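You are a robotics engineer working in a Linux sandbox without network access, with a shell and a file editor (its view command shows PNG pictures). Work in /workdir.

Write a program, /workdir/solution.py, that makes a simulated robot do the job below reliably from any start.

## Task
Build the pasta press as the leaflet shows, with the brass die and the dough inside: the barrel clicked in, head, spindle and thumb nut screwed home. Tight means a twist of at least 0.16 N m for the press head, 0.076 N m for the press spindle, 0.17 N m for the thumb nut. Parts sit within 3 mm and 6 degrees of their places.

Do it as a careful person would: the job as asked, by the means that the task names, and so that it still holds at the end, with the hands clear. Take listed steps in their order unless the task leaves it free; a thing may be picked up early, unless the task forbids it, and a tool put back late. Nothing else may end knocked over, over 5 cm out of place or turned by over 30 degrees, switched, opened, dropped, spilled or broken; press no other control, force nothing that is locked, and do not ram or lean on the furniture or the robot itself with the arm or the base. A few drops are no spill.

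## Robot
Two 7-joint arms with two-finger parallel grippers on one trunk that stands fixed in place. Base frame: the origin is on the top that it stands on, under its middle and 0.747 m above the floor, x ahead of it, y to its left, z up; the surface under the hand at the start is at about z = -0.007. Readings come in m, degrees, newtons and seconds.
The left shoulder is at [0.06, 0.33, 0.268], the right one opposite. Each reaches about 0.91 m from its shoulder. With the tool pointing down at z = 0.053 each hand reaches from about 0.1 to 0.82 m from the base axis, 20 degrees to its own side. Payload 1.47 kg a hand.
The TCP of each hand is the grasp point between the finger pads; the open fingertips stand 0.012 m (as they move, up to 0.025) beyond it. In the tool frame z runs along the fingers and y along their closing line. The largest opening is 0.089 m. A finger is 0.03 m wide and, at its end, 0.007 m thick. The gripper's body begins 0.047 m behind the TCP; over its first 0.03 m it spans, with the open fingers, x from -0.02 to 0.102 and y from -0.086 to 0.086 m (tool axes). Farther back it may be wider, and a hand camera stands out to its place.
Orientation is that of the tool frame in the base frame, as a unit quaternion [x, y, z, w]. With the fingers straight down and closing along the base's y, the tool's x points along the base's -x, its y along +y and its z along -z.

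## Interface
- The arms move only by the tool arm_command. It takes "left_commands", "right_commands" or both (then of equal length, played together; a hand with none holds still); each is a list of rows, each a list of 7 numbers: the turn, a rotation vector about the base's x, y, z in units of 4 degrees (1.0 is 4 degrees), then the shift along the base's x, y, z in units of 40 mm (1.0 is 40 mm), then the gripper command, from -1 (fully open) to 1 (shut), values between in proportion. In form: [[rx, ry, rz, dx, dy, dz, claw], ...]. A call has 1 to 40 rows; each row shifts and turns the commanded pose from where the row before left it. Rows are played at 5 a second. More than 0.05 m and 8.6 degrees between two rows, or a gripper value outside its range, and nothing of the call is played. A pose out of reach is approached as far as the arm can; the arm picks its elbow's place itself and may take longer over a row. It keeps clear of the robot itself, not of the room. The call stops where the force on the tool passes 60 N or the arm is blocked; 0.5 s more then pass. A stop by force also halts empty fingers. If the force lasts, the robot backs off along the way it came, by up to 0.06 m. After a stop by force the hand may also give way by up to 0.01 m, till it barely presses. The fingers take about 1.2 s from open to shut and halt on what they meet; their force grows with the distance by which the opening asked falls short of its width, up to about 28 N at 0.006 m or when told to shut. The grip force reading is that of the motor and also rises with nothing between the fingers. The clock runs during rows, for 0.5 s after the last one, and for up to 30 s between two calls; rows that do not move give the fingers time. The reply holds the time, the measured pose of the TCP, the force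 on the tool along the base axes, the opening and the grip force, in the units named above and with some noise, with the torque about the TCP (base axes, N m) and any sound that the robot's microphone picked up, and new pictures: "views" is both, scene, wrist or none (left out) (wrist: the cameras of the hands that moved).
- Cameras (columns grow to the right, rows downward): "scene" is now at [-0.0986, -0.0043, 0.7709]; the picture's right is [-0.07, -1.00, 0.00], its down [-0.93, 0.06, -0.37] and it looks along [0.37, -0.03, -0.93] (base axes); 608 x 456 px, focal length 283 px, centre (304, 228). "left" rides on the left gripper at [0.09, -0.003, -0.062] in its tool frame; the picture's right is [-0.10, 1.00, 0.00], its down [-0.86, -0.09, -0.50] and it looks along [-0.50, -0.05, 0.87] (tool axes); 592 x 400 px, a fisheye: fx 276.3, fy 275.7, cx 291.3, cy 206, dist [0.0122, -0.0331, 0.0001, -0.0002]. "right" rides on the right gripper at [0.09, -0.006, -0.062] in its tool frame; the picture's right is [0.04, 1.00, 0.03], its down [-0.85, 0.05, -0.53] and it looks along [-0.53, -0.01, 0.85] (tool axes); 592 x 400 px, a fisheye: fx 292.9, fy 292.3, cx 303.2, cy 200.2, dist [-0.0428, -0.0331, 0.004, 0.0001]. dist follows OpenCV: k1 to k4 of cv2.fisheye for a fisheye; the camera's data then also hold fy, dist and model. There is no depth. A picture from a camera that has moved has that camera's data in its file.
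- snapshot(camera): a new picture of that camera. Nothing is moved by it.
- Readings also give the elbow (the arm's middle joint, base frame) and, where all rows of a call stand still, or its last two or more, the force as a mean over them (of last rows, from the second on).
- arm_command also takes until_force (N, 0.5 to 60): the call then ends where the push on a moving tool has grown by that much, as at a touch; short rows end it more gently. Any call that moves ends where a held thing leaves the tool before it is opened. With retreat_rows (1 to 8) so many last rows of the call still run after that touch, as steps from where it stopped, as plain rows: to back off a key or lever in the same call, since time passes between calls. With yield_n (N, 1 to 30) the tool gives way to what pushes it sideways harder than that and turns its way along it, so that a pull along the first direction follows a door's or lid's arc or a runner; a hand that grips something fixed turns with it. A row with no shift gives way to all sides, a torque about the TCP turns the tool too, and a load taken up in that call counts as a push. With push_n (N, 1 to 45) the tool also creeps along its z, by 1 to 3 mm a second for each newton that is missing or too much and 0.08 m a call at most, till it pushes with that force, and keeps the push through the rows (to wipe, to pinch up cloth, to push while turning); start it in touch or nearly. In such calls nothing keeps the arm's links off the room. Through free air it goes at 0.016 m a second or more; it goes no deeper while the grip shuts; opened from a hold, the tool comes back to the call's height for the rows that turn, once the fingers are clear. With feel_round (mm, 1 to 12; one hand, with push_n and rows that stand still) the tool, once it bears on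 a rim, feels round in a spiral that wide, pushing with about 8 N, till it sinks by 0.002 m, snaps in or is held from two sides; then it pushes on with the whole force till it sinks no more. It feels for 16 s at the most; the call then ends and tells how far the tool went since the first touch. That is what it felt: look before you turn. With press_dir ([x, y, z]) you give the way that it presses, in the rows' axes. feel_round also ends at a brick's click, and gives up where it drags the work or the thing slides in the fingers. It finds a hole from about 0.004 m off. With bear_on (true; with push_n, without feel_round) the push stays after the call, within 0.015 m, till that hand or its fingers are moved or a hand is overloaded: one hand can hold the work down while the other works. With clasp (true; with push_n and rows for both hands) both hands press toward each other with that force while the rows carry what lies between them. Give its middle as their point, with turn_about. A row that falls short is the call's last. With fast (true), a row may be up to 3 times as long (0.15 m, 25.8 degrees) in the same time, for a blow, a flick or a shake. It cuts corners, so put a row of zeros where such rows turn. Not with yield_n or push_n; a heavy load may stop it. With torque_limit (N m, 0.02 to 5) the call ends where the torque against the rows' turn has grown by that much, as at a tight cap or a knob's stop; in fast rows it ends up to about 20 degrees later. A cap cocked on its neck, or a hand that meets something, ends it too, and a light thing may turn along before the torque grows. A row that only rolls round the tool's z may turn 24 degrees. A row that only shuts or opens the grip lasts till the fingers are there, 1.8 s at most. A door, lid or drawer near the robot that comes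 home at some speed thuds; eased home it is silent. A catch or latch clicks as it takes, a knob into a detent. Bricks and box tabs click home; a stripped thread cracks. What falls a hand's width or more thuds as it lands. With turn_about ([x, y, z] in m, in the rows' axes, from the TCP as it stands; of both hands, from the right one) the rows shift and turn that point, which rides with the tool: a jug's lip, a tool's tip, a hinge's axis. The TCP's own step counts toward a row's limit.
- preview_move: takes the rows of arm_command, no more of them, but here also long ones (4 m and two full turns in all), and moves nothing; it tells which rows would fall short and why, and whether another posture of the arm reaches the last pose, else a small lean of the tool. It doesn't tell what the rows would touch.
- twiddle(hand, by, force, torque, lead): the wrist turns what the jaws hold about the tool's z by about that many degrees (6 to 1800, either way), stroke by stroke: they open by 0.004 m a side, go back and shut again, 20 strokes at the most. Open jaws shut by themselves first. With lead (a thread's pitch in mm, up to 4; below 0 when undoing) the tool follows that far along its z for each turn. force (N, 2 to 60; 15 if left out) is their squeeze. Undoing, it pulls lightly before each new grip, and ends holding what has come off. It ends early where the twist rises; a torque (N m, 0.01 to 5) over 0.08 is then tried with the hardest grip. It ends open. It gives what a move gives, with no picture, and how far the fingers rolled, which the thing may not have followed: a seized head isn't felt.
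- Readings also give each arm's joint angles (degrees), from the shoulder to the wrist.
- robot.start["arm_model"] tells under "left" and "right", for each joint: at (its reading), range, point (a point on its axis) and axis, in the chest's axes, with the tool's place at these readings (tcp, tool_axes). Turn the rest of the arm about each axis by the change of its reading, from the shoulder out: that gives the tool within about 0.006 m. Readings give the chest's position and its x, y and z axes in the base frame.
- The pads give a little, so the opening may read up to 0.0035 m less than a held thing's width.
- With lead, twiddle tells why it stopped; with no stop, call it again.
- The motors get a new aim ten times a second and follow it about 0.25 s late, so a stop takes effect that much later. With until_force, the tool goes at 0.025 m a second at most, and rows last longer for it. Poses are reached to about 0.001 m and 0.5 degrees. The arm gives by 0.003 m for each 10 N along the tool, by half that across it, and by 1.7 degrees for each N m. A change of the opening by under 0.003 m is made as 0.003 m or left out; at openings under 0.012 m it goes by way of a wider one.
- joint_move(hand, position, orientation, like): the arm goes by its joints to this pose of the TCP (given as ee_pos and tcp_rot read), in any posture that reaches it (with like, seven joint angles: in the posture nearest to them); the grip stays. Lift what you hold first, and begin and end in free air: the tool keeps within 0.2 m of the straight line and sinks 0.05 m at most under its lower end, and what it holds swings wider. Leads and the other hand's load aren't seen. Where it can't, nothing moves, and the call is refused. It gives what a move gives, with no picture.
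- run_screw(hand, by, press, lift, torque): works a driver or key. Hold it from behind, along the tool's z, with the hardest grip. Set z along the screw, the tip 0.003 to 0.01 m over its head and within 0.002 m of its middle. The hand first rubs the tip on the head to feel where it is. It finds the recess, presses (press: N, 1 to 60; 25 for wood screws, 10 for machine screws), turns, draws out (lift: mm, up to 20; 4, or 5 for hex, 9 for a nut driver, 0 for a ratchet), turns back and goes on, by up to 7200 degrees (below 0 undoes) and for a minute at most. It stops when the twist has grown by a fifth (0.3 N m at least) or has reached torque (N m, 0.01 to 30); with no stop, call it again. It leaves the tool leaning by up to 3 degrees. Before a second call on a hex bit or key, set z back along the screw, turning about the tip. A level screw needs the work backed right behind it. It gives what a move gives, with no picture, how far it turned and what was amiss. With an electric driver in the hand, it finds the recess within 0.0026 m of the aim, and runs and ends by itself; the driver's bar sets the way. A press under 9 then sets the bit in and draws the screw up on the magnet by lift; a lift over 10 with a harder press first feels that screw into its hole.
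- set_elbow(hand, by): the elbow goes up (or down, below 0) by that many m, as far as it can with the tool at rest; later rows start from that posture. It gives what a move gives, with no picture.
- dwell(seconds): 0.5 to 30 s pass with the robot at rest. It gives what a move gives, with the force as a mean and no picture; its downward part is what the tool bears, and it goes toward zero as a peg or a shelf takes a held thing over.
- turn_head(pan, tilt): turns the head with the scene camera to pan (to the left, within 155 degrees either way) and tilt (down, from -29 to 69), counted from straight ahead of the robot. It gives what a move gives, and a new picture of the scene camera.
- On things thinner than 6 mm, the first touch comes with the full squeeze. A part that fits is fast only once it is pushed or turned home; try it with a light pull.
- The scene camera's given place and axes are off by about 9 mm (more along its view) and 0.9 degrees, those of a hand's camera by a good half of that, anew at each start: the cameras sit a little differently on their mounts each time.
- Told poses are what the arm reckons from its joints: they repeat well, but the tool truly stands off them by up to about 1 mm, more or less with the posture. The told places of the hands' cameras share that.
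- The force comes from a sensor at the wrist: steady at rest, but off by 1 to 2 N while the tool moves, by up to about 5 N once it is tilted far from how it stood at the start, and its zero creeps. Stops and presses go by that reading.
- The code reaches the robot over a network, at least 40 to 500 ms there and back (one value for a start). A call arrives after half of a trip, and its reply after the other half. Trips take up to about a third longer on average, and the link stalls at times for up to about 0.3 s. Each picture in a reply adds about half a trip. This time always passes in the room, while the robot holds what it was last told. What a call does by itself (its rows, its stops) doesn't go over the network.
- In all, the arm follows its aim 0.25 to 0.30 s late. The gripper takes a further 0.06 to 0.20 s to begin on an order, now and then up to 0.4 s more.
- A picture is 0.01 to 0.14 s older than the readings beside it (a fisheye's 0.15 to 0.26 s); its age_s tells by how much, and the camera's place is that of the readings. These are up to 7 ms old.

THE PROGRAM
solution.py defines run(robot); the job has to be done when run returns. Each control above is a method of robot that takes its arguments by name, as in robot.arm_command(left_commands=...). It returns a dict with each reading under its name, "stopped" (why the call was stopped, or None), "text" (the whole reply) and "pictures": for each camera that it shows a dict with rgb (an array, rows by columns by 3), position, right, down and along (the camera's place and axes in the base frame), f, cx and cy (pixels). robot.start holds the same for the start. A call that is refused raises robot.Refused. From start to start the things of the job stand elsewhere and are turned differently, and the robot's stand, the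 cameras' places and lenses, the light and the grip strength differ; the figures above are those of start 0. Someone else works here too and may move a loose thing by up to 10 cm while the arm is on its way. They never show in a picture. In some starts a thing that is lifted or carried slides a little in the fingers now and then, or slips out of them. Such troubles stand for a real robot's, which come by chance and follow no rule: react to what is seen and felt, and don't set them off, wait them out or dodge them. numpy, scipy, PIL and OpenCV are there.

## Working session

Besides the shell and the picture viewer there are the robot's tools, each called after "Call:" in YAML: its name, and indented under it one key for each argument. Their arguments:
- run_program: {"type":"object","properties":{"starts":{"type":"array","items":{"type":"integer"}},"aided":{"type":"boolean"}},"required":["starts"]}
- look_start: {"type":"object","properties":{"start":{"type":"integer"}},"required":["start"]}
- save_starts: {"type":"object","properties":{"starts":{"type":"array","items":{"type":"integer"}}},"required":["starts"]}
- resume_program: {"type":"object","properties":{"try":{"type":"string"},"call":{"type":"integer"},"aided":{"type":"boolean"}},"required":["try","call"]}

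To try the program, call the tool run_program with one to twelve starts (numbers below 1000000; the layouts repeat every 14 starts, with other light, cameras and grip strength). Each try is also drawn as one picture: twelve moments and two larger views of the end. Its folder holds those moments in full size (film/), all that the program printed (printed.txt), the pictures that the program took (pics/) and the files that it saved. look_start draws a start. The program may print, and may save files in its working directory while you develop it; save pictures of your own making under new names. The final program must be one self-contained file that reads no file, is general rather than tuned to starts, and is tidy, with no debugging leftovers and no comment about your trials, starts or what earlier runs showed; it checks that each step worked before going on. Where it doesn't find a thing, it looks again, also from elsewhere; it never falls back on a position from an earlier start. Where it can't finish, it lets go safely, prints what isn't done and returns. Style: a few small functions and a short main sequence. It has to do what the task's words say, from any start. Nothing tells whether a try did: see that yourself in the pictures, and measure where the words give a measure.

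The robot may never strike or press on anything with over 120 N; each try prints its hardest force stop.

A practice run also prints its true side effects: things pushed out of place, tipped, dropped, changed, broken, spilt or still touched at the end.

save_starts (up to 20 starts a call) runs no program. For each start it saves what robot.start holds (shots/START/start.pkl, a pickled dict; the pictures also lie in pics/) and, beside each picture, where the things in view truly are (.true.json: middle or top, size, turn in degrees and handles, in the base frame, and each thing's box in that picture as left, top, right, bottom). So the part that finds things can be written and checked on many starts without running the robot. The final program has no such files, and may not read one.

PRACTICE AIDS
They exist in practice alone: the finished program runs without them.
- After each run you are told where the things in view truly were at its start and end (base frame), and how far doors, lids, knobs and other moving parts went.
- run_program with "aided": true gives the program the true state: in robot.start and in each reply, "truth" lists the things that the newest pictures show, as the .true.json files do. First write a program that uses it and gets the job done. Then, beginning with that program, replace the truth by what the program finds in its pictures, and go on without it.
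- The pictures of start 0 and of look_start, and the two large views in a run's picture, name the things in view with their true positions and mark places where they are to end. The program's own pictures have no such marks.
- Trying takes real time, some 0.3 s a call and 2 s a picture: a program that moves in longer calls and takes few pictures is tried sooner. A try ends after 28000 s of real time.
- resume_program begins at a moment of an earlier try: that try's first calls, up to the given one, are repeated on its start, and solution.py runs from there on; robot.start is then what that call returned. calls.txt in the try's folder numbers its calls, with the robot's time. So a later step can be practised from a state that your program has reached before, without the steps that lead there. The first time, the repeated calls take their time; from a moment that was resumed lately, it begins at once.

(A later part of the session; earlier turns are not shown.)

```bash
cd /workdir && cat src/50_arm.py
```

```text
# ---------------------------------------------------------------- the arms

TIPS = frame((0, 0, 24.5), (180, 0, 0))   # the hand's frame: at the fingertips, z up, x to the camera
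CRUISE = 320                              # the height at which the fingertips clear everything
DOWN = [0, 0, -1]
WIDEST = 88.9
PLAY = 14                                 # by how much the fingers open wider than a part
BACKDROP = 335                            # how far behind the ring an elbow is still off the wall


class Arm:
    """One arm with its gripper and its camera."""

    def __init__(self, robot, side, stand):
        self.robot, self.side, self.reply = robot, side, robot.start
        self.model = robot.start['arm_model'][side]
        self.chest = 1000 * np.array(robot.start['chest position'])
        self.pivots = self.chest + 1000 * np.array(self.model['point'])
        self.stand = stand
        self.mount = np.eye(4)
        self.opening = WIDEST
        self.load = self.held = None    # the part in the hand, and its pose there

    def reading(self, name):
        return np.array(self.reply[f'{self.side}_{name}'])

    @property
    def pose(self):
        turn = Rotation.from_quat(self.reading('tcp_rot')).as_rotvec(degrees=True)
        return frame(1000 * self.reading('ee_pos'), turn) @ TIPS

    @property
    def width(self):
        return 1000 * self.reading('gripper_width')

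    @property
    def empty(self):
        return self.width < 8 or self.reading('finger_force') < 1.5

    @property
    def scale(self):
        return norm(self.stand[:, 0])

    def above(self, pose):
        return self.pose[2, 3] - pose[2, 3]

    def span(self, pose):
        return norm(pose[:2, 3] - self.pivots[0][:2])

    def outward(self, pose):
        return bearing(pose[:3, 3] - self.pivots[0])

    def behind(self, points):
        """How far points lie from the ring toward the wall."""
        return (points - self.stand[:3, 3]) @ self.stand[:3, 0] / self.scale

    def aloft(self, pose):
        """The nearest pose where the hand can turn freely."""
        return frame(min(0, 200 - self.behind(pose[:3, 3])) * self.stand[:3, 0]) @ cruising(pose)

    def forward(self, joints):
        """The hand's pose and the two ends of the elbow at these joint angles."""
        hand = np.eye(4)
        hand[:3] = np.c_[np.transpose(self.model['tool_axes']), self.chest + 1000 * np.array(self.model['tcp'])]
        axes = np.array(self.model['axis'])
        elbow = self.pivots[3] + np.outer((-15, 85) if self.side == 'left' else (15, -85), axes[3])
        for i in reversed(range(7)):
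            swing = frame(turn=axes[i] * (joints[i] - self.model['at'][i]))
            swing[:3, 3] = self.pivots[i] - carry(swing, self.pivots[i])
            hand, elbow = swing @ hand, carry(swing, elbow) if i < 3 else elbow
        return hand @ TIPS, elbow

    def solve(self, goal):
        """Joint angles that give a pose with the elbow up and off the wall."""
        def misses(joints):
            hand, elbow = self.forward(joints)
            return np.r_[hand[:3, 3] - goal[:3, 3], 3 * turn_of(inv(goal) @ hand),
                         0.1 * np.maximum(self.behind(elbow) - BACKDROP, 0), 0.02 * joints[2]]

        sign, out = (-1 if self.side == 'left' else 1), self.outward(goal)
        joints = np.array([sign * out, -10, 0, 120, 0, 70, sign * wrapped(out - bearing(goal[:, 0]))])
        for damping in np.geomspace(0.001, 0.5, 18):
            slopes = slopes_of(misses, joints)
            step = -np.linalg.solve(slopes.T @ slopes + damping * np.eye(7), slopes.T @ misses(joints))
            joints += step * 20 / max(20, abs(step).max())
        limits = (np.array(self.model['range']) + (2, -2)).T
        if norm(misses(joints)[:-1]) > 1 or any(outside(joints, limits)) or self.behind(goal[:3, 3]) > 270:
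            raise Trouble('it is out of reach')
        return joints

    def way(self, goal, count):
        """So many poses that the hand passes on a swing to a goal, and whether the elbow keeps off the wall."""
        postures = np.linspace(self.reading('joint angles'), self.solve(goal), count + 1)
        hands, elbows = zip(*map(self.forward, postures[1:]))
        return hands, self.behind(np.vstack(elbows)).max() < BACKDROP + 20

    def effort(self, goal):
        """How far the elbow has to swivel on the way down to a pose; infinite if that is out of reach."""
        with suppress(Trouble):
            return max(abs(self.solve(pose)[2]) for pose in np.linspace(goal, cruising(goal), 3))
        return np.inf

    def call(self, control, **how):
        try:
            self.reply = getattr(self.robot, control)(**how)
        except self.robot.Refused as refusal:
            raise Trouble(refusal) from None
        if 'left the tool' in self.reply['text']:
            self.load = None
            raise Slipped('it slipped out of the fingers')

    def rows(self, goal, pace):
        start, end = self.pose @ inv(TIPS), goal @ inv(TIPS)
        turn, shift = turn_of(end @ inv(start)), end[:3, 3] - start[:3, 3]
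        count = min(int(max(norm(shift) / pace, norm(turn) / 8)) + 1, 38)
        return [np.r_[turn / 4, shift / 40] / count] * count + [np.zeros(6)] * 2

    def commands(self, rows):
        claw = np.clip(1 - 2 * self.opening / WIDEST, -1, 1)
        return {f'{self.side}_commands': [np.r_[row, claw].tolist() for row in rows]}

    def move(self, goal, pace=30):
        """Goes straight to a pose through free air, by so many millimetres a row."""
        for allowed in (1, 6):
            self.call('arm_command', **self.commands(self.rows(goal, pace)))
            if norm(self.pose[:3, 3] - goal[:3, 3]) < allowed:
                return
            if self.reply['stopped']:
                break
        raise Trouble(f'the {self.side} arm fell short')

    def feel(self, goal, pace, force):
        """Goes toward a pose till it meets a force. Gives how far above the pose it ends."""
        self.call('arm_command', **self.commands(self.rows(goal, pace)), until_force=force)
        return self.above(goal)

    def lower(self, goal):
        """Steps to right above a pose, and goes down to it with care."""
        self.move(raised(goal, min(self.above(goal), max(50, 130 - goal[2, 3]))))
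        if self.feel(goal, 5, 4) > 3:
            raise Trouble('the hand met something on its way down')

    def can_move(self, goal):
        return self.robot.preview_move(**self.commands(self.rows(goal, 12)))['text'].startswith('every row')

    def rest(self, **how):
        self.call('arm_command', **self.commands([np.zeros(6)] * 3), **how)

    def press(self, force):
        """Bears down with a force. Tells whether something snapped in."""
        self.rest(push_n=min(force, 45), press_dir=DOWN)
        if force > 45 and 'snap' not in self.reply['text']:
            self.feel(raised(self.pose, -8), 0.5, force - 45)
        return 'snap' in self.reply['text']

    def grip(self, opening):
        self.opening = opening
        self.rest()

    def take(self, kind):
        """Shuts the fingers on a part, softly on the dough."""
        width = kind.width * self.scale
        self.grip(width - 7.2 if kind is DOUGH else 0)
        if self.empty or abs(self.width - width) > 7:
            raise Trouble('the fingers did not take it')

    def let_go(self):
        self.load = None
        self.grip(self.width + PLAY)
        self.move(raised(self.pose, 45), 15)

    def look(self):
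        self.rest(views='wrist')
        return View(self.reply['pictures'][self.side], self.mount)

    def rise(self):
        if not alike(self.pose, self.aloft(self.pose), 10, 1):
            self.move(self.aloft(self.pose))

    def swing(self, joints):
        goal, _ = self.forward(joints)
        tool = goal @ inv(TIPS)
        self.call('joint_move', hand=self.side, position=(tool[:3, 3] / 1000).tolist(), like=joints.tolist(),
                  orientation=Rotation.from_matrix(tool[:3, :3]).as_quat().tolist())
        if not alike(self.pose, goal, 10, 4):
            raise Trouble(f'the {self.side} arm fell short')

    def travel(self, goal):
        """Rises and swings to above a pose: stretched out past the wall, and not rolling the wrist beside the mast."""
        self.rise()
        goal = cruising(goal)
        start, end = self.reading('joint angles'), self.solve(goal)
        here, there = norm(self.pose[:2, 3]), norm(goal[:2, 3])
        if not self.way(goal, 8)[1]:
            self.swing(np.array([(start[0] + end[0]) / 2, 25, (start[2] + end[2]) / 2, 58, 0, 97, end[6]]))
        elif min(here, there) < 175:
            self.swing(np.r_[start[:6], end[6]] if here > there else np.r_[end[:6], start[6]])
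        self.swing(end)


def cruising(pose):
    return raised(pose, CRUISE - pose[2, 3])
```

```bash
cd /workdir && cat src/60_bench.py
```

```text
# ---------------------------------------------------------------- the bench

MAST = [Tube(58, -10, 40), Box(-80, 55, 28, 40, 108), Box(-110, 18, 20, 108, 800)]
ARM_FOOT = [Tube(63, -10, 10), Tube(48, 10, 330)]
LEAFLET = [Box(0, 200, 900, 0, 300)]
OVERHANGS = [(112, 0, 86), (-57, 0, 104)]   # the corners of a leaning hand that come nearest to the bench
SURE = 0.3                                  # the likeness from which a thing counts as seen


def hand_points(opening):
    """Points on the skin of a hand."""
    half = opening / 2
    shape = [Box(-15, 15, half + 8, 0, 12), Box(-15, 15, half + 15, 12, 50), Box(-18, 18, half + 48, 55, 110),
             Box(-22, 22, 53, 72, 140), Tube(38, 102, 170), Tube(46, 170, 300),
             Box(-57, 78, 22, 104, 144), Box(78, 112, 20, 86, 124)]
    points = np.mgrid[-60:120:7, -98:99:7, 0:300:7].reshape(3, -1).T
    return points[abs(distance(shape, points) + 1) < 3.6]


def find_stand(robot):
    """The rough pose of the stand; the head looks round if the first pictures don't show it."""
    views = [View(picture) for picture in robot.start['pictures'].values()]
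    for pan in (None, 0, 50, -50):
        if pan is not None:
            views.append(View(robot.turn_head(pan=pan, tilt=60)['pictures']['scene']))
        rough = search(STAND, views, frame((450, 0, -5)), 750)[0][1]
        score, pose = max((search(STAND, [view], rough, 90)[0] for view in views), key=lambda entry: entry[0])
        if score > 0.13:
            return pose
    raise Trouble('the stand was not found')


def grips(kind, part, floor):
    """Poses of the hand that take a part as it stands or lies, each with how much it is disliked."""
    facing = bearing(part[:, 0 if abs(part[2, 2]) > 0.5 else 2])
    for (rank, (x, z)), turn, lean in product(enumerate(kind.holds), range(0, 360, 10), range(-56, 33, 8)):
        goal = stance(carry(part, (x, 0, z)), facing + turn, lean)
        held = inv(goal) @ part
        if abs(held[1, 2]) < 0.1 and (abs(held[1, 0]) < 0.1 and abs(held[1, 1]) > 0.5 or not x):
            slant = lean_of(held)
            goal = goal @ frame((np.clip(slant / 4, -11, 11), 0, np.clip(12 - abs(slant) / 4, -12, 0)))
            yield 2 * rank + abs(lean) / 4, raised(goal, max(0, floor + 2 + 15 * abs(goal[2, 0]) - goal[2, 3]))


def fit_to_enter(kind, held):
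    """Whether a part that is held so can go into the press: from above, and the crank near its hub."""
    return abs(lean_of(held)) < 48 and (kind is not CRANK or inv(held)[0, 3] < -30)


class Bench:
    """The arms that reach the stand, and where the things are, in the stand's own frame."""

    def __init__(self, robot):
        stand = find_stand(robot)
        near, far = sorted((Arm(robot, side, stand) for side in ('left', 'right')), key=lambda arm: arm.span(stand))
        self.arms, self.arm = [near, far] if far.span(stand) < 550 else [near], far
        self.places, self.bases, self.built, self.barred, self.yellow = {}, {}, {}, [], 0
        views = [self.calibrate(arm) for arm in self.arms][-1]
        self.former = self.survey(0)
        self.spot(views[4:] + self.former)
        self.clearings = [(a + b) / 2 for a, b in combinations(self.places.values(), 2)] + [*self.places.values()]

    def use(self, arm):
        """Changes to an arm; the other one makes room."""
        if arm is not self.arm:
            self.arm.travel(self.arm.aloft(stance(self.arm.pivots[0] + (280, 0, 0))))
            self.arm = arm

    def gap(self, arm, goal, skin, built):
        """How near the points on a hand and its load come to other things, with the hand at a pose."""
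        things = {STAND: np.eye(4)} | self.places | built
        shapes = [(arm.stand @ place, kind.shape) for kind, place in things.items()]
        shapes += [(arm.stand @ place, kind.base) for kind, place in self.bases.items()]
        shapes += [(frame((*each.pivots[0][:2], 0)), ARM_FOOT) for each in self.arms]
        shapes += [(stance(heading=arm.reply['head pan, tilt'][0]), MAST),
                   (arm.stand @ stance((max((inv(arm.stand) @ goal)[0, 3] + 50, 120), 0, 0), lean=30), LEAFLET)]
        return min(distance(shape, carry(inv(pose) @ goal, skin)).min() for pose, shape in shapes)

    def strain(self, arm, goal, skin, built):
        """How awkward it is for a hand to be at a pose; infinite if it would touch something."""
        gap = self.gap(arm, goal, skin, built)
        if gap < 2 or carry(inv(arm.stand) @ goal, OVERHANGS)[:, 2].min() < 4:
            return np.inf
        return 60 / gap + (wrapped(bearing(goal[:, 0]) - arm.outward(goal)) / 110) ** 2 + arm.span(goal) / 50

    def easiest(self, options, skin, built):
        """The arms and poses of those options (dislike, arm, pose) that are clear and in reach, the easiest first."""
        queue = sorted((dislike + self.strain(arm, goal, skin, built), False, i)
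                       for i, (dislike, arm, goal) in enumerate(options))
        while queue and queue[0][0] < np.inf:
            cost, reckoned, i = heappop(queue)
            _, arm, goal = options[i]
            if reckoned:
                yield arm, goal
            else:
                heappush(queue, (cost + arm.effort(goal) / 10, True, i))

    def hop(self, stop):
        """Swings the hand with its part to above a near pose, after rising as far as the things on the way ask."""
        arm, lift = self.arm, 0
        skin = np.vstack([hand_points(arm.width), points_of(arm.load.shape, arm.held)])
        stop = raised(stop, arm.above(stop))
        way, safe = arm.way(stop, 4)
        while lift < CRUISE and any(self.gap(arm, raised(pose, lift), skin, self.built) < 15 for pose in way):
            lift += 15
        if not safe or stop[2, 3] + lift > CRUISE + 30:
            raise Trouble('there is no low way')
        if lift:
            arm.move(raised(arm.pose, lift), 20)
        arm.swing(arm.solve(raised(stop, lift)))

    def convey(self, goal):
        """Brings the hand above a pose. A part is carried low, where it would not fall far."""
        arm = self.arm
        if arm.load:
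            between = inv(cruising(arm.pose)) @ cruising(goal)
            with suppress(Trouble):
                for stop in arm.way(goal, 1 + int(norm([*between[:3, 3], *turn_of(between)]) / 50))[0]:
                    self.hop(stop)
                return
        arm.travel(goal)

    def approach(self, options, failed=()):
        """Takes the first of these arms and poses that works, and brings that hand above it."""
        failed = list(failed)
        for arm, goal in options:
            if not any(arm is other and alike(goal, pose, 20, 15) for other, pose in failed):
                with suppress(Trouble):
                    self.use(arm)
                    self.convey(goal)
                    if arm.can_move(goal):
                        return arm, goal
                failed.append((arm, goal))
            if len(failed) > 40:
                break
        raise Trouble('no hand gets there')

    def hover(self, x, z, turns=(0, -40, 40, -80, 80)):
        """Brings the hand upright above a point of the stand, with its camera turned so far from outward."""
        spot = self.arm.stand @ frame((x, 0, z))
        return self.approach((self.arm, stance(spot[:3, 3], self.arm.outward(spot) + turn)) for turn in turns)

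    def probe(self, x, z, reach, force=3):
        """Feels down to below a point with the shut fingers. Gives how far above the point they stop."""
        arm, goal = self.hover(x, z)
        arm.grip(0)
        arm.move(raised(goal, 40))
        arm.feel(raised(goal, 8), 5, 3)
        return arm.feel(raised(goal, -reach), 1, force) - reach

    def peer(self):
        """Looks into the barrel. Gives by how much the yellow in there has changed since the last look."""
        arm, _ = self.hover(0, RIM)
        view, before = arm.look(), self.yellow
        mouth = carry(inv(view.pose) @ arm.stand, lattice(11, 2) + (0, 0, RIM))
        _, green, blue = np.median(sample(view.rgb, view.project(mouth))[0], axis=0) + 10
        self.yellow = (green - blue) / (green + blue)
        return abs(self.yellow - before)

    def tour(self, arm, stops):
        """Pictures from those of these stops that the arm reaches: x, y, z, heading and lean."""
        views = []
        for x, y, z, heading, lean in stops:
            spot = arm.stand @ frame((x, y, 0))
            goal = stance((*spot[:2, 3], z), arm.outward(spot) + heading, lean)
            with suppress(Trouble):
                self.approach([(arm, goal)] if arm.effort(goal) < np.inf else [])
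                arm.move(goal)
                views.append(arm.look())
        return views

    def calibrate(self, arm):
        """Measures the stand, its size, and how the arm's camera sits. Gives the pictures."""
        def adjust(shape, cover, reach, rise):
            slack = (10, 10, rise, 0, 0, 5, 0.05, 5, 5, 5, 0.5, 0.5, 0.5)
            arm.stand, mount, quality = fit(shape, arm.stand, views, slack, reach, cover)
            arm.mount = arm.mount @ mount
            for view in views:
                view.pose = view.pose @ mount
            return quality

        views = self.tour(arm, [(0, 0, CRUISE, heading, 0) for heading in (-135, -45, 45, 135)])
        arm.stand = search(STAND, views, arm.stand, 90)[0][1]
        adjust(STAND.shape, (), 12, 10)
        attitudes = ((150, 0), (90, -25), (0, 15), (-90, -25), (-150, 0))
        views += self.tour(arm, [(0, 0, 185, *attitude) for attitude in attitudes])
        adjust(STAND.shape, (), 12, 10)
        if adjust([RING, *BOLTS], CASTING, 5, 10) < 0.6:
            raise Trouble('the stand could not be measured')
        arm.stand = raised(arm.stand, self.probe(COLUMN.x, RING.top, 8))
        arm.rise()
        adjust([RING, *BOLTS], CASTING, 5, 0)
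        return views

    def spot(self, views):
        """Notes where the loose parts stand. Gives the scores of those that the views show."""
        stand, seen = self.arm.stand, {}
        sightings = [(score, kind, inv(stand) @ pose) for kind in PARTS + [SPARE] if kind not in self.built
                     for score, pose in search(kind, views, stand, 390) if score > SURE]
        for score, kind, place in sorted(sightings, key=lambda entry: (entry[1] is SPARE, -entry[0])):
            if kind not in seen and all(norm((place - self.places[other])[:2, 3]) > 28 for other in seen):
                seen[kind], self.places[kind] = score, place
                if kind.base:
                    self.bases[kind] = place
        return seen

    def in_base(self, kind, pose):
        return kind in self.bases and norm((inv(self.arm.stand) @ pose - self.bases[kind])[:3, 3]) < 15

    def survey(self, y):
        """Pictures of the bench all round, from above the stand or from beside it."""
        self.arms[-1].grip(WIDEST)
        return self.tour(self.arms[-1], [(0, y, CRUISE, heading, 0) for heading in range(-150, 151, 60)])

    def suspects(self, kind):
        """Places where a part may be: where it seems to stand and where the bench has changed, from more and more views."""
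        views, stand = [], self.arms[-1].stand
        for y in (0, 190, -190):
            views += self.survey(y)
            found = [(self.spot(views).get(kind, 0), stand @ self.places.pop(kind, np.eye(4)))]
            for centre in changes(views, self.former, stand) if y == 0 else ():
                found += best_first(search(kind, views, centre, 30, tilt)[0] for tilt in kind.tilts)[:1]
            taken = [(0, 0), *(place[:2, 3] for place in self.places.values())]
            for score, pose in best_first(found)[:4]:
                middle = carry(inv(stand) @ pose, (0, 0, top_of(kind) / 2))[:2]
                if score > 0.2 and norm(middle - taken, axis=1).min() > 22:
                    taken.append(middle)
                    yield inv(stand) @ pose

    def inspect(self, kind, place):
        """Looks closely at a place from three sides. If the part is there, notes how it stands or lies."""
        arm, views = self.arm, []
        x, y, _ = carry(place, (0, 0, top_of(kind) / 2))
        arm.grip(WIDEST)
        for heading in (0, 120, 240):
            options = [(back / 10 + abs(turn) / 10 + lean / 4, arm,
                        stance(carry(arm.stand, (x * (1 - back / 500), y * (1 - back / 500), 55 + top_of(kind) + back)),
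                               heading + turn, lean))
                       for back, turn, lean in product((0, 40, 90, 150), (-40, 0, 40), (0, 20))]
            with suppress(Trouble):
                arm.lower(self.approach(self.easiest(options, hand_points(WIDEST), self.built))[1])
                views.append(arm.look())
        score, pose = identify(kind, views, arm.stand @ frame((x, y, 0))) if views else (0, None)
        if score > 0.35:
            self.places[kind] = inv(arm.stand) @ pose
        return kind in self.places

    def find(self, kind):
        """Tells whether a part is on the bench; looks for it if its place is not known."""
        return kind in self.places or any(self.inspect(kind, place) for place in self.suspects(kind))

    def seats(self, arm, kind):
        """The poses that a part may have when it has entered the press."""
        seat = arm.stand @ frame((0, 0, kind.heights[1]))
        if kind is CRANK:
            return [seat @ stance(heading=bearing(self.built[SPINDLE][:, 0]) + turn) @ frame((THROW, 0, 0))
                    for turn in range(0, 360, 90)]
        return [seat @ stance(heading=turn) for turn in ((-90, 90) if kind is BARREL else range(0, 360, 30))]

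    def entries(self, arm, kind, held):
        """The poses of the hand that put a held part in its seat, the easiest first."""
        options = [(0, arm, seat @ inv(held)) for seat in self.seats(arm, kind)]
        return self.easiest(options, hand_points(kind.width * arm.scale + PLAY), {})

    def grasps(self, kind, place, direct):
        """The arms and poses that take a part, either so that it can go right in or only to shift it."""
        options, skin = [], hand_points(kind.width * self.arm.scale + PLAY)
        for arm in self.arms:
            part = arm.stand @ place
            for dislike, goal in grips(kind, part, arm.stand[2, 3]):
                held = inv(goal) @ part
                room = distance(kind.shape, carry(inv(held), skin[skin[:, 2] > 68])).min()
                if room > 0 and (fit_to_enter(kind, held) or not direct):
                    options.append((dislike + 100 * ((abs(lean_of(held)) + 42) // 90), arm, goal))
        for arm, goal in self.easiest(options, skin, self.built):
            if not direct or any(self.entries(arm, kind, inv(goal) @ arm.stand @ place)):
                yield arm, goal

    def berths(self, arm, kind):
        """The poses of the hand that set a held part down, upright if it can, where it is easy to take again."""
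        load, options = points_of(kind.shape, arm.held), []
        for clearing, heading, tilt in product(self.clearings, range(0, 360, 45), (0, 90, -90)):
            goal = stance(heading=heading, lean=tilt - lean_of(arm.held))
            points = carry(goal, load)
            goal[:3, 3] = (arm.stand @ clearing)[:3, 3] - (*points[:, :2].mean(0), points[:, 2].min())
            if goal[2, 2] > 0.5:
                options.append((abs(tilt), arm, goal))
        skin = np.vstack([hand_points(arm.width + PLAY), load])
        for _, goal in self.easiest(options, skin, self.built):
            if any(self.grasps(kind, inv(arm.stand) @ goal @ arm.held, True)):
                yield arm, goal
```

```bash
cd /workdir && cat src/70_steps.py
```

```text
# ---------------------------------------------------------------- handling a part

def sight(bench, kind, pose, views):
    """The pose of a part on the bench, after one more close look at where it is thought to be."""
    views.append(bench.arm.look())
    shape = [*kind.shape, *kind.base] if bench.in_base(kind, pose) else kind.shape
    turns = bool(kind.period) or abs(pose[2, 2]) < 0.5
    pose, _, _ = fit(shape, pose, views, (8, 8, 0.5, 0, 0, 5 * turns), 8 / len(views))
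    if contour(shape, pose, HERE, views[-1])[0] < (0.35, 0.35, 0.15)[len(views) - 1]:
        raise Trouble('it is not where it was')
    return pose


def fetch(bench, kind):
    """Picks a part up, looking at it again and again on the way down."""
    place = bench.places.pop(kind)
    for arm in bench.arms:
        arm.grip(kind.width * arm.scale + PLAY)
    arm, goal = bench.approach(chain(bench.grasps(kind, place, True), bench.grasps(kind, place, False)), bench.barred)
    part, views = arm.stand @ place, []
    held = inv(goal) @ part
    arm.move(raised(goal, 130 - goal[2, 3]))
    for height in (points_of(kind.shape, part)[:, 2].max() + 10 + 15 * abs(goal[2, 0]), goal[2, 3]):
        part = sight(bench, kind, part, views)
        goal = part @ inv(held)
        bench.barred.append((arm, goal))
        arm.lower(raised(goal, height - goal[2, 3]))
        bench.barred.pop()
    held = inv(arm.pose) @ sight(bench, kind, part, views)
    arm.take(kind)
    held = frame(turn=np.degrees(held[1, 2]) * np.cross((0, 1, 0), held[:3, 2]) / arm.scale ** 2) @ held
    if kind is CRANK and fit_to_enter(kind, held):
        held = stance(heading=-wrapped(bearing(held[:, 1]) - 90, 180)) @ held
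    arm.load, arm.held = kind, frame((0, -held[1, 3], 0)) @ held
    arm.move(raised(arm.pose, 35), 8)


def regard(arm, kind):
    """Looks whether the part has slid or swung between the fingers, and notes how it is held now."""
    view = arm.look()
    if arm.empty:
        arm.load = None
        raise Slipped('it slipped out of the fingers')
    hand = arm.pose @ np.diag([1, arm.width / (kind.width * arm.scale) if kind is DOUGH else 1, 1, 1])
    shifts, found = lattice(10.5, 1)[:, [0, 2, 1]], []
    for pitch in range(-30, 31, 3):
        held = stance((0, 0, 10), lean=pitch) @ raised(arm.held, -10)
        scores = contour(kind.shape, hand @ held, shifts @ hand[:3, :3].T, view)
        scores -= 0.004 * abs(pitch) + 0.012 * norm(shifts, axis=1)
        found.append((scores.max(), frame(shifts[scores.argmax()]) @ held))
    score, held = max(found, key=lambda entry: entry[0])
    if score > contour(kind.shape, hand @ arm.held, shifts @ hand[:3, :3].T / 10, view).max() + 0.07:
        arm.held = inv(hand) @ fit(kind.shape, hand @ held, [view], (1, 1, 1, 3, 3, 3 * bool(kind.period)), 1.5)[0]


def holds_fast(arm):
    """Tries a part with a light pull."""
    arm.feel(raised(arm.pose, 1.5), 1, 12)
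    return arm.feel(raised(arm.pose, 8), 1, 5) < -3


def caught(arm, gap):
    """Whether the held part, at rest so far above its seat, has entered. The spindle is turned into its thread."""
    if arm.load is SPINDLE and gap < 12:
        for _ in range(3):
            arm.feel(about(arm.stand, -16) @ arm.pose, 1, 10)
    return gap < 3 and arm.load is not SPINDLE or gap < 12 and holds_fast(arm)


def enter(bench, kind):
    """Lowers the held part into the press, feeling for the opening if it meets a rim, and lets go."""
    arm = bench.arm
    clear = arm.scale * (kind.heights[0] - kind.heights[1]) + 20
    for twist in (0, 4, -4, 8, -8):
        regard(arm, kind)
        if not fit_to_enter(kind, arm.held):
            raise Trouble('it has to be set down and taken anew')
        _, goal = bench.approach(bench.entries(arm, kind, arm.held))
        seat = about(arm.stand, twist) @ goal @ arm.held
        arm.move(raised(goal, clear))
        regard(arm, kind)
        goal = seat @ inv(arm.held)
        arm.move(raised(goal, clear - 8), 5)
        if caught(arm, arm.feel(goal, 2, 3)):
            return arm.let_go()
        arm.rest(push_n=5, feel_round=4, press_dir=DOWN)
        if caught(arm, arm.feel(raised(arm.pose, -arm.above(goal)), 2, 3)):
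            return arm.let_go()
        arm.feel(raised(arm.pose, clear), 5, 15)
        if arm.reply['stopped']:
            return arm.let_go()
    raise Trouble('it did not go in')


def free_hand(bench, kind):
    """Sets down what the hand still holds, and opens it."""
    arm = bench.arm
    if arm.load:
        _, goal = bench.approach(bench.berths(arm, kind))
        arm.move(raised(goal, min(arm.above(goal), 110)))
        arm.feel(raised(goal, 6), 5, 3)
        arm.feel(raised(goal, -6), 1, 3)
        arm.let_go()
        bench.inspect(kind, inv(arm.stand) @ goal @ arm.held)
    else:
        arm.let_go()


# ---------------------------------------------------------------- fastening a part

def click(bench, kind):
    """Presses the barrel down by its lugs till it clicks; if no click is heard, tries whether it holds."""
    lugs, heading = carry(bench.arm.stand, (0, 0, 132)), bearing(bench.arm.stand[:, 0])
    arm, goal = bench.approach((bench.arm, stance(lugs, heading, lean)) for lean in (0, 16, -16))
    arm.grip(kind.width * arm.scale + PLAY)
    for again in (False, True, True):
        arm.lower(goal)
        arm.take(kind)
        fast = again and holds_fast(arm) or any(arm.press(force) for force in (15, 25, 35, 45, 57))
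        arm.let_go()
        if fast:
            return bench.peer()
    raise Trouble('it did not click in')


def drop_in(bench, kind, depth=0):
    """Pushes a part so far under the barrel's rim, if it has not fallen by itself, and looks that it is in there."""
    gap = bench.probe(0, RIM - depth, 0)
    goal = raised(bench.arm.pose, -gap)
    if gap > 2 and not any(bench.arm.feel(goal, 1, 40) < 2 for _ in range(4)):
        raise Trouble('it sticks in the mouth of the barrel')
    if bench.peer() < 0.05:
        raise Trouble('it is not seen in the barrel')


def screw(bench, kind, torque, lead):
    """Turns a part till it is tight and feels that it is home; if it binds too high, undoes it and tries again."""
    arm, proud, tight = bench.arm, kind.heights[1] - kind.heights[2], False
    turns = (-60, -40, -20, 0) if arm.span(arm.stand) < 250 else (0, 30, -30)
    lead = min(4, lead * arm.scale)
    for _ in range(3):
        _, goal = bench.hover(0, kind.heights[2] + proud + kind.holds[0][1], turns)
        arm.grip(kind.width * arm.scale + PLAY)
        arm.lower(goal)
        arm.take(kind)
        arm.grip(arm.width + PLAY)
        if tight:
            arm.call('twiddle', hand=arm.side, by=-400, lead=-lead)
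        for _ in range(12):
            arm.call('twiddle', hand=arm.side, by=1800, torque=torque, lead=lead)
            if 'stopped:' in arm.reply['text']:
                break
        tight = 'rose to the torque' in arm.reply['text']
        arm.let_go()
        proud = bench.probe(0, kind.heights[2] + top_of(kind), 4) / arm.scale
        if tight and abs(proud) < 2.5:
            return
    raise Trouble('it did not screw home')


def behold(bench, kind, places, height):
    """Looks at the top of the press from a height, and notes which of these places a part has there."""
    arm = bench.arm
    arm.grip(WIDEST)
    views = bench.tour(arm, [(0, 0, height, heading, 0) for heading in (-60, 0, 60)])
    score, pose = ranked(kind, kind.shape, [arm.stand @ place for place in places], lattice(2, 0.5), views)[0]
    if score < 0.2:
        raise Trouble('it is not seen in its place')
    bench.built[kind] = inv(arm.stand) @ fit(kind.shape, pose, views, (1, 1, 1, 0, 0, 10), 1)[0]


def screw_spindle(bench, kind):
    screw(bench, kind, torque=0.14, lead=6)
    behold(bench, kind, [stance((0, 0, kind.heights[2]), turn) for turn in range(0, 90, 2)], 245)


def lay_on(bench, kind):
    """Makes sure that the crank is on the square; it sags till the nut is tight."""
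    hubs = [stance((0, 0, kind.heights[2]), bearing(bench.built[SPINDLE][:, 0]) + quarter + play, sag)
            for quarter, play, sag in product(range(0, 360, 90), range(-10, 11, 2), range(0, 11, 2))]
    behold(bench, kind, [hub @ frame((THROW, 0, 0)) for hub in hubs], CRUISE)


# ---------------------------------------------------------------- the job

STEPS = [(BARREL, click), (DIE, drop_in), (DOUGH, drop_in), (PISTON, partial(drop_in, depth=10)),
         (HEAD, partial(screw, torque=0.3, lead=2)), (SPINDLE, screw_spindle),
         (CRANK, lay_on), (NUT, partial(screw, torque=0.3, lead=1.1))]


def install(bench, kind, fasten):
    """Fits one part, and begins again if it is moved, slips or does not go in."""
    for attempt in range(6):
        try:
            if attempt:
                free_hand(bench, kind)
            if bench.find(kind):
                fetch(bench, kind)
                enter(bench, kind)
            fasten(bench, kind)
            bench.built.setdefault(kind, stance((0, 0, kind.heights[2]), 90))
            return
        except (Trouble, Slipped) as trouble:
            print(f'{kind.name}: {trouble}')
    free_hand(bench, kind)
    raise Trouble(f'the {kind.name} and the parts after it are not fitted')


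def run(robot):
    bench = Bench(robot)
    for kind, fasten in STEPS:
        install(bench, kind, fasten)
    bench.arm.move(raised(bench.arm.pose, 120))
```

```bash
cd /workdir && cat src/30_vision.py src/40_search.py; cat dev/tail.py dev/hook.py dev/sm.sh dev/lg.sh dev/rep.py; cat build.sh
```

```text
# ---------------------------------------------------------------- seeing

HERE = np.zeros((1, 3))   # no shift


class View:
    """A picture, its lens, and the edges in it."""

    def __init__(self, picture, mount=np.eye(4)):
        self.lens = picture
        told = np.eye(4)
        told[:3, :3] = np.transpose([picture[axis] for axis in ('right', 'down', 'along')])
        self.pose = frame(1000 * np.array(picture['position']), turn_of(told)) @ mount
        self.rgb = cv2.GaussianBlur(np.float32(picture['rgb']), None, 0.9)
        dy, dx = np.gradient(self.rgb, axis=(0, 1))
        energy = (dx * dx + dy * dy).sum(2)
        self.grain = np.sqrt(np.percentile(energy[self.rgb.max(2) > 25], 40)) + 0.3
        doubled = np.dstack([(dx * dx - dy * dy).sum(2), 2 * (dx * dy).sum(2)])
        self.grains = doubled / np.float32(energy + (2.5 * self.grain) ** 2)[..., None]

    def project(self, points):
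        """Pixels (column + row * 1j) of points in the camera's own frame."""
        lens, side = self.lens, points[..., 0] + 1j * points[..., 1]
        angle = np.arctan2(abs(side), points[..., 2]).clip(0, 1.4)
        if 'dist' in lens:
            radius = angle * np.polyval([*lens['dist'][::-1], 1], angle ** 2)
        else:
            radius = np.tan(angle)
        side = side * radius / (abs(side) + 1e-9)
        return (lens['f'] * side.real + lens['cx'] - 0.5
                + 1j * (lens.get('fy', lens['f']) * side.imag + lens['cy'] - 0.5))

    def trace(self, local, shape, cover=()):
        """Visible edge points of a shape at a pose in the camera's frame, their pixels and normals."""
        points, along = outline(shape, inv(local)[:3, 3], cover)
        pixels = self.project(carry(local, points))
        normals = 1j * (self.project(carry(local, points + along)) - pixels)
        return points, pixels, normals / (abs(normals) + 1e-9)


def sample(image, pixels):
    pixels = np.atleast_2d(pixels)
    return cv2.remap(image, np.float32(pixels.real), np.float32(pixels.imag), cv2.INTER_LINEAR)


def sized(scale):
    return np.diag([scale, scale, scale, 1])


def agreement(view, pixels, normals):
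    """For each row of pixels: how well the picture's edges there lie across the normals."""
    grains = sample(view.grains, pixels).view(np.complex64)[..., 0]
    return (grains @ normals ** -2).real / len(normals)


def nearest_edges(view, pixels, normals, reach):
    """Where the picture has an edge near each pixel of an outline, and how far to trust it."""
    if reach > 4:
        shifts = lattice(reach, 1.5) @ (1, 1j, 0)
        pixels = pixels + shifts[agreement(view, pixels + shifts[:, None], normals).argmax()]
        reach = 3 + reach // 5
    steps = np.arange(-reach - 1, reach + 1.1, 0.5)
    colours = sample(view.rgb, pixels[:, None] + normals[:, None] * steps)
    slope = norm(colours[:, 2:] - colours[:, :-2], axis=2)
    before, here, after, steps = slope[:, :-2], slope[:, 1:-1], slope[:, 2:], steps[2:-2]
    merit = ((here >= before) & (here > after)) * here ** 2 / (here ** 2 + (5 * view.grain) ** 2)
    best = np.arange(len(pixels)), (merit * np.exp(-(steps / reach) ** 2)).argmax(1)
    bend = np.minimum(before[best] - 2 * here[best] + after[best], -1e-6)
    offset = steps[best[1]] + (0.25 * (before[best] - after[best]) / bend).clip(-0.5, 0.5)
    return pixels + normals * offset, merit[best]


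def fit(shape, pose, views, slack, reach=4, cover=()):
    """Draws a shape's outline onto the edges in the views.

    slack tells how far each number may change: the shape's shift and its turn about its origin,
    then perhaps its size and the shift and the turn of the camera on its mount.
    Gives the pose, the camera's correction and the share of the outline that lies on edges.
    """
    slack = np.r_[slack, np.zeros(13 - len(slack))]
    free = np.flatnonzero(slack)

    def unpack(numbers):
        x = np.zeros(13)
        x[free] = numbers * slack[free]
        moved = frame(pose[:3, 3] + x[:3], x[3:6]) @ frame(-pose[:3, 3]) @ pose
        return moved @ sized(1 + x[6]), frame(x[7:10], x[10:])

    def misses(numbers):
        placed, mount = unpack(numbers)
        return np.concatenate([
            ((view.project(carry(inv(view.pose @ mount) @ placed, points)) - found) / normals).real
            for view, points, normals, found, _ in matches])

    numbers = np.zeros(len(free))
    for span in np.geomspace(reach, 1, 8):
        placed, mount = unpack(numbers)
        matches = []
        for view in views:
            local = inv(view.pose @ mount) @ placed
            points, pixels, normals = view.trace(local, shape, cover)
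            width = max(2, round(span * view.lens['f'] / norm(local[:3, 3])))
            matches.append((view, points, normals, *nearest_edges(view, pixels, normals, width)))
        trust = np.concatenate([match[-1] for match in matches])
        miss, slopes = misses(numbers), slopes_of(misses, numbers)
        step = 0 * numbers
        for _ in range(5):
            weights = trust / (1 + (4 * (miss + slopes @ step) / width) ** 2)
            step = -np.linalg.solve(slopes.T * weights @ slopes + np.eye(len(free)),
                                    slopes.T @ (weights * miss) + numbers)
        numbers = numbers + step
    return *unpack(numbers), np.mean(np.sqrt(trust) / (1 + (2 * misses(numbers) / width) ** 4))


def outside(value, limits):
    return abs(value - value.clip(*limits))


def contour(shape, pose, shifts, view):
    """How well a view shows the outline of a shape at each shift from the pose."""
    local = inv(view.pose) @ pose
    points, _, normals = view.trace(local, shape)
    moves = (shifts @ view.pose[:3, :3])[:, None]
    return agreement(view, view.project(np.float32(carry(local, points) + moves)), normals)


def likeness(kind, shape, pose, shifts, views):
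    """How well the views show this shape, in the kind's colour, at each shift from the pose."""
    face = shape[0]
    spiral = np.exp(2.4j * np.arange(24)) * np.linspace(face.bore, face.radius, 40)[8:32]
    spots = np.c_[spiral.real, spiral.imag, np.full(24, face.top)]
    total, weight = np.zeros(len(shifts)), 1000 ** -2
    for view in views:
        local = inv(view.pose) @ pose
        moves = (shifts @ view.pose[:3, :3])[:, None]
        r, g, b = sample(view.rgb, view.project(carry(local, spots) + moves)).T + 10
        near = (r + g + b > 70).mean(0) / norm(local[:3, 3]) ** 2
        if near.any():
            off = (outside((r - g) / (r + g), kind.red) + outside((g - b) / (g + b), kind.yellow)
                   + 3 * abs(pose[2, 2]) * outside(g.std(0) / g.mean(0), kind.mottle))
            total += near * contour(shape, pose, shifts, view) * np.exp(-(off / 0.1) ** 2).mean(0)
            weight += near
    return total / weight


def ranked(kind, shape, poses, shifts, views):
    """Each pose at its best shift, with its score; the best come first."""
    scores = [likeness(kind, shape, pose, shifts, views) for pose in poses]
    return best_first((score.max(), frame(shifts[score.argmax()]) @ pose) for score, pose in zip(scores, poses))


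def best_first(entries):
    return sorted(entries, key=lambda entry: -entry[0])


def rests(kind, tilt):
    """The poses of a part that lies at a tilt, with its middle over the origin."""
    middle = top_of(kind) / 2
    pose = stance(lean=tilt) @ frame((0, 0, -middle))
    if tilt % 180:
        height = -points_of(kind.shape, pose @ stance(heading=90))[:, 2].min()
        return [stance((0, 0, height), heading) @ pose for heading in range(0, 360, 10)]
    return [raised(pose, middle)]


def search(kind, views, centre, reach, tilt=0):
    """The likeliest poses of a thing round a centre: first by its round core, then by all of it."""
    core = [solid for solid in kind.shape if isinstance(solid, Tube) and not solid.x]
    tiles = [frame(shift) @ centre @ rest for shift, rest in product(lattice(reach, 60), rests(kind, tilt))]
    found = []
    for _, pose in ranked(kind, core, tiles, lattice(30, 3), views)[:4]:
        turns = [pose @ stance(heading=turn) for turn in range(0, kind.period or 1, 6)]
        found += ranked(kind, kind.shape if tilt else [*kind.shape, *kind.base], turns, lattice(7, 2), views)[:1]
    return best_first(found)


def identify(kind, views, centre):
    """How a part stands or lies near a centre, on the bench or on the stand's plate, and how well that fits."""
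    found = []
    for tilt in kind.tilts:
        lying = bool(tilt % 180)
        levels = (0, -6) if kind.base and not tilt else (0, 10)
        turns = range(0, kind.period or 1, 18 if lying else 6)
        poses = [frame(shift + (0, 0, level)) @ centre @ rest @ stance(heading=turn)
                 for shift, level, rest, turn in product(lattice(16, 16), levels, rests(kind, tilt), turns)]
        for _, pose in ranked(kind, kind.shape, poses, lattice(8, 2), views)[:8]:
            pose, _, quality = fit(kind.shape, pose, views, (3, 3, 0.1, 5 * lying, 5 * lying, 5), 3)
            found.append(((2 * quality + likeness(kind, kind.shape, pose, HERE, views)[0]) / 3, pose))
    return best_first(found)[0]


def changes(views, former, stand):
    """The places on the bench where the views differ most from those that were taken from there before."""
    grid, change = lattice(450, 5), np.zeros((180, 180))
    for pair in product(views, former):
        if alike(pair[0].pose, pair[1].pose, 10, 5):
            now, then = (sample(view.rgb, view.project(carry(inv(view.pose) @ raised(stand, 12), grid))) for view in pair)
            change = np.maximum(change, norm(np.log((now + 30) / (then + 30)), axis=2).reshape(change.shape))
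    change = cv2.GaussianBlur(change.clip(0.15, 0.5), None, 2.5).ravel()
    for _ in range(20):
        place = grid[change.argmax()]
        change[norm(grid - place, axis=1) < 45] = 0
        yield stand @ frame(place)


TN={'barrel':'press barrel','dough':'pasta dough','piston':'press piston','head':'press head','spindle':'press spindle','crank':'press crank'}
def tru(kind):
    t = {x['name']: x for x in LOG[-1].get('truth', [])}.get(TN.get(kind.name, kind.name))
    return t and 'TRUE %d %d z%d..%d yaw %d tilt %d' % (*np.round(np.array(t['centre'][:2]) * 1e3), *np.round(np.array(t['foot_top_z']) * 1e3), t['yaw'], t['tilt'])
def _wrap(name, after=None, before=None, owner=None):
    fn = getattr(owner, name) if owner else globals()[name]
    def g(*a, **k):
        if before: before(*a, **k)
        try: r = fn(*a, **k)
        except Trouble as e:
            if not getattr(e, 'told', 0): dbg('   TROUBLE in', name, e, 'call', NCALL[0], CUR and tru(CUR[-1])); e.told = 1
            raise
        if after: after(r, *a, **k)
        return r
    setattr(owner, name, g) if owner else globals().__setitem__(name, g)
CUR = []; OLD = [None]
def print(*a):
    builtins.print(*a); dbg('PRINT', *a, 'call', NCALL[0])
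def _reg(r, arm, kind):
    LOG[-1].update(kind=kind.name, held=OLD[0]); d = arm.held @ inv(OLD[0])
    dbg('   held', kind.name, fmt(arm.pose @ arm.held), tru(kind), *(['SLID', (arm.held - OLD[0])[:3, 3], turn_of(d), 'call', NCALL[0]] if arm.held is not OLD[0] else []))
_wrap('install', before=lambda b, k, *a: (CUR.append(k), dbg('STEP', k.name, 'call', NCALL[0])), after=lambda r, b, k, *a: dbg('DONE', k.name, fmt(b.arm.stand @ b.built[k]), tru(k)))
_wrap('look', owner=Arm, after=lambda r, arm: LOG[-1].update(hand=arm.pose, mount=arm.mount, stand=arm.stand, cur=CUR[-1].name if CUR else None))
_wrap('sight', before=lambda arm, k, p, v: OLD.__setitem__(0, p), after=lambda r, arm, k, p, v: (LOG[-1].update(guess=p, seen=r), dbg('   sight', k.name, fmt(r), tru(k), 'like %.2f' % contour(k.shape, r, np.zeros((1, 3)), v[-1])[0])))
_wrap('regard', before=lambda arm, k: OLD.__setitem__(0, arm.held), after=_reg)
_wrap('calibrate', owner=Bench, after=lambda r, b, arm: dbg('CAL', arm.side, fmt(arm.stand), 'S %.3f' % arm.scale))
_wrap('spot', owner=Bench, after=lambda r, b, v: dbg('SPOT', *['%s %d %d %.2f;' % (k.name, *(b.arm.stand @ b.places[k])[:2, 3], p) for k, p in r.items()]))
_wrap('probe', owner=Bench, after=lambda r, b, *a: dbg('PROBE', CUR and CUR[-1].name, '%.1f' % r))
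_wrap('peer', owner=Bench, after=lambda r, b: dbg('PEER', CUR[-1].name, '%.2f' % b.yellow))
_wrap('holds_fast', after=lambda r, arm: dbg('PULL', CUR[-1].name, r))
_wrap('ranked', after=lambda r, k, *a: 'behold' in [x.name for x in traceback.extract_stack()] and dbg('BEHOLD', k.name, '%.2f' % r[0][0]))
_wrap('identify', after=lambda r, k, *a: dbg('IDENT', k.name, '%.2f' % r[0], fmt(r[1]), tru(k)))
for _n in ('fetch', 'enter', 'free_hand'): _wrap(_n)
run = wrap_run(run)
import pickle, builtins, traceback, time as _time
np.set_printoptions(precision=1, suppress=True, linewidth=200)
LOG = []; TRUTH = {}; NCALL = [0]
def dbg(*a):
    with open('dbg.txt', 'a') as f: builtins.print(*a, file=f)
def fmt(p):
    z = p[:3, 2] / norm(p[:3, 2])
    return '(%.1f %.1f %.1f h%.1f t%.1f)' % (*p[:3, 3], bearing(p[:, 0]), np.degrees(np.arccos(np.clip(z[2], -1, 1))) * (1 if p[2, 0] <= 0 else -1))
class Spy:
    def __init__(s, robot):
        s.r = robot; s.start = robot.start; s.Refused = robot.Refused; s.keep(dict(robot.start), 'start')
    def keep(s, r, tag):
        for t in r.get('truth', []): TRUTH[t['name']] = t
        if r.get('pictures'):
            r = dict(r); r['tag'] = tag; r['n'] = NCALL[0]; LOG.append(r)
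    def __getattr__(s, name):
        def f(**kw):
            st = [x.name for x in traceback.extract_stack()[:-1]]
            tag = '/'.join([x for x in st[st.index('run') if 'run' in st else 0:] if x not in ('run', 'call', 'main', 'real_run', '<listcomp>', '<module>', 'g', 'f')][-3:])
            try: r = getattr(s.r, name)(**kw)
            except s.Refused as e:
                NCALL[0] += 1; dbg(NCALL[0], tag, 'REFUSED', e); raise
            NCALL[0] += 1
            h = kw.get('hand') or ('left' if 'left_commands' in kw else 'right' if 'right_commands' in kw else None)
            if name == 'preview_move':
                if not r['text'].startswith('every row'): dbg(NCALL[0], tag, 'PREVIEW', r['text'][:400].replace('\n', ' | '))
            elif h:
                extra = [l[:150] for l in r['text'].split('\n') if not l.startswith(('hardest', 'left_', 'right_', 'chest', 'head pan', 'time', h + ' joints allow', 'pictures'))]
                P = frame(1000 * np.array(r[h + '_ee_pos']), Rotation.from_quat(r[h + '_tcp_rot']).as_rotvec(degrees=True)) @ TIPS
                dbg(NCALL[0], tag, h[0], 't%.0f' % r['time'], fmt(P), 'F', *r.get(h + '_mean force', r[h + '_ft_force']), 'w%.1f' % (1000 * r[h + '_gripper_width']), r[h + '_finger_force'],
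                    'q', *['%d' % v for v in r[h + '_joint angles']], *(['like'] + ['%d' % v for v in kw['like']] if 'like' in kw and abs(np.array(kw['like']) - r[h + '_joint angles']).max() > 8 else []),
                    'L%d' % len(LOG) if r.get('pictures') else '', *extra)
            s.keep(r, tag)
            return r
        return f
def wrap_run(fn):
    def run(robot):
        t = _time.time()
        try: fn(Spy(robot))
        except Exception as e: dbg('CRASH', repr(e), *['%s:%d' % (x.name, x.lineno) for x in traceback.extract_tb(e.__traceback__) if x.name != 'g'])
        finally:
            dbg('real', round(_time.time() - t), 'cpu', round(_time.process_time()))
            pickle.dump(LOG, open('log.pkl', 'wb'))
    return run
# usage: sm.sh RUN  -> one block a start
for d in /workdir/runs/$1_*; do echo "== ${d##*_start} L$((${d##*_start}%14)) $(grep -c ^DONE $d/dbg.txt) done, $(tail -1 $d/dbg.txt) | probe $(grep ^PROBE $d/dbg.txt | grep -v '\[\]' | awk '{printf "%s ",$NF}')| peer $(grep ^PEER $d/dbg.txt | awk '{printf "%s ",$NF}')| $(grep ^BEHOLD $d/dbg.txt | awk '{printf "%s ",$NF}')| rubs $(grep -c 'enter/rest' $d/dbg.txt)"; grep -E "PRINT|CRASH|SLID|thud|crack|pop|leant|${2:-zzzz}" $d/dbg.txt | sed 's/ q [-0-9 ]*/ /' | cut -c1-${W:-170}; done
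# usage: lg.sh RUN START FROM TO
awk -v a=$3 -v b=$4 '$1 ~ /^[0-9]+$/ {n=$1} n>=a && n<=b' /workdir/runs/$1_start$2/dbg.txt | sed -E "${Q:-s/ q [-0-9 ]*/ /}; s/stopped in row ([0-9]+) \([a-z]+ hand\): /STOP\1 /; s/the force on the tool changed by as much as was asked.*/force/; s/; the commanded pose.*//; s/the (left|right) tool went since the first touch:/went/; s/^([0-9]+) [a-z_]+\/([a-z_]+\/)/\1 \2/" | grep -vE "${X:-look/rest}" | cut -c1-${W:-200}
def rep(f, *pairs):
    f='/workdir/'+f; s=open(f).read()
    for a,b in zip(pairs[::2],pairs[1::2]):
        assert s.count(a)==1,(f,s.count(a),a)
        s=s.replace(a,b)
    open(f,'w').write(s)
def repdef(f, name, new):
    import re
    f='/workdir/'+f; s=open(f).read()
    m=re.search(r'^( *)def '+name+r'\(.*\n(?:(?:\1 .*)?\n)*',s,re.M); assert m,name
    body=m.group(0); tail=body[len(body.rstrip('\n')):]
    open(f,'w').write(s[:m.start()]+new.strip('\n')+tail+s[m.end():])
cd /workdir; cat src/[0-9]*.py dev/hook.py dev/tail.py > solution.py
```

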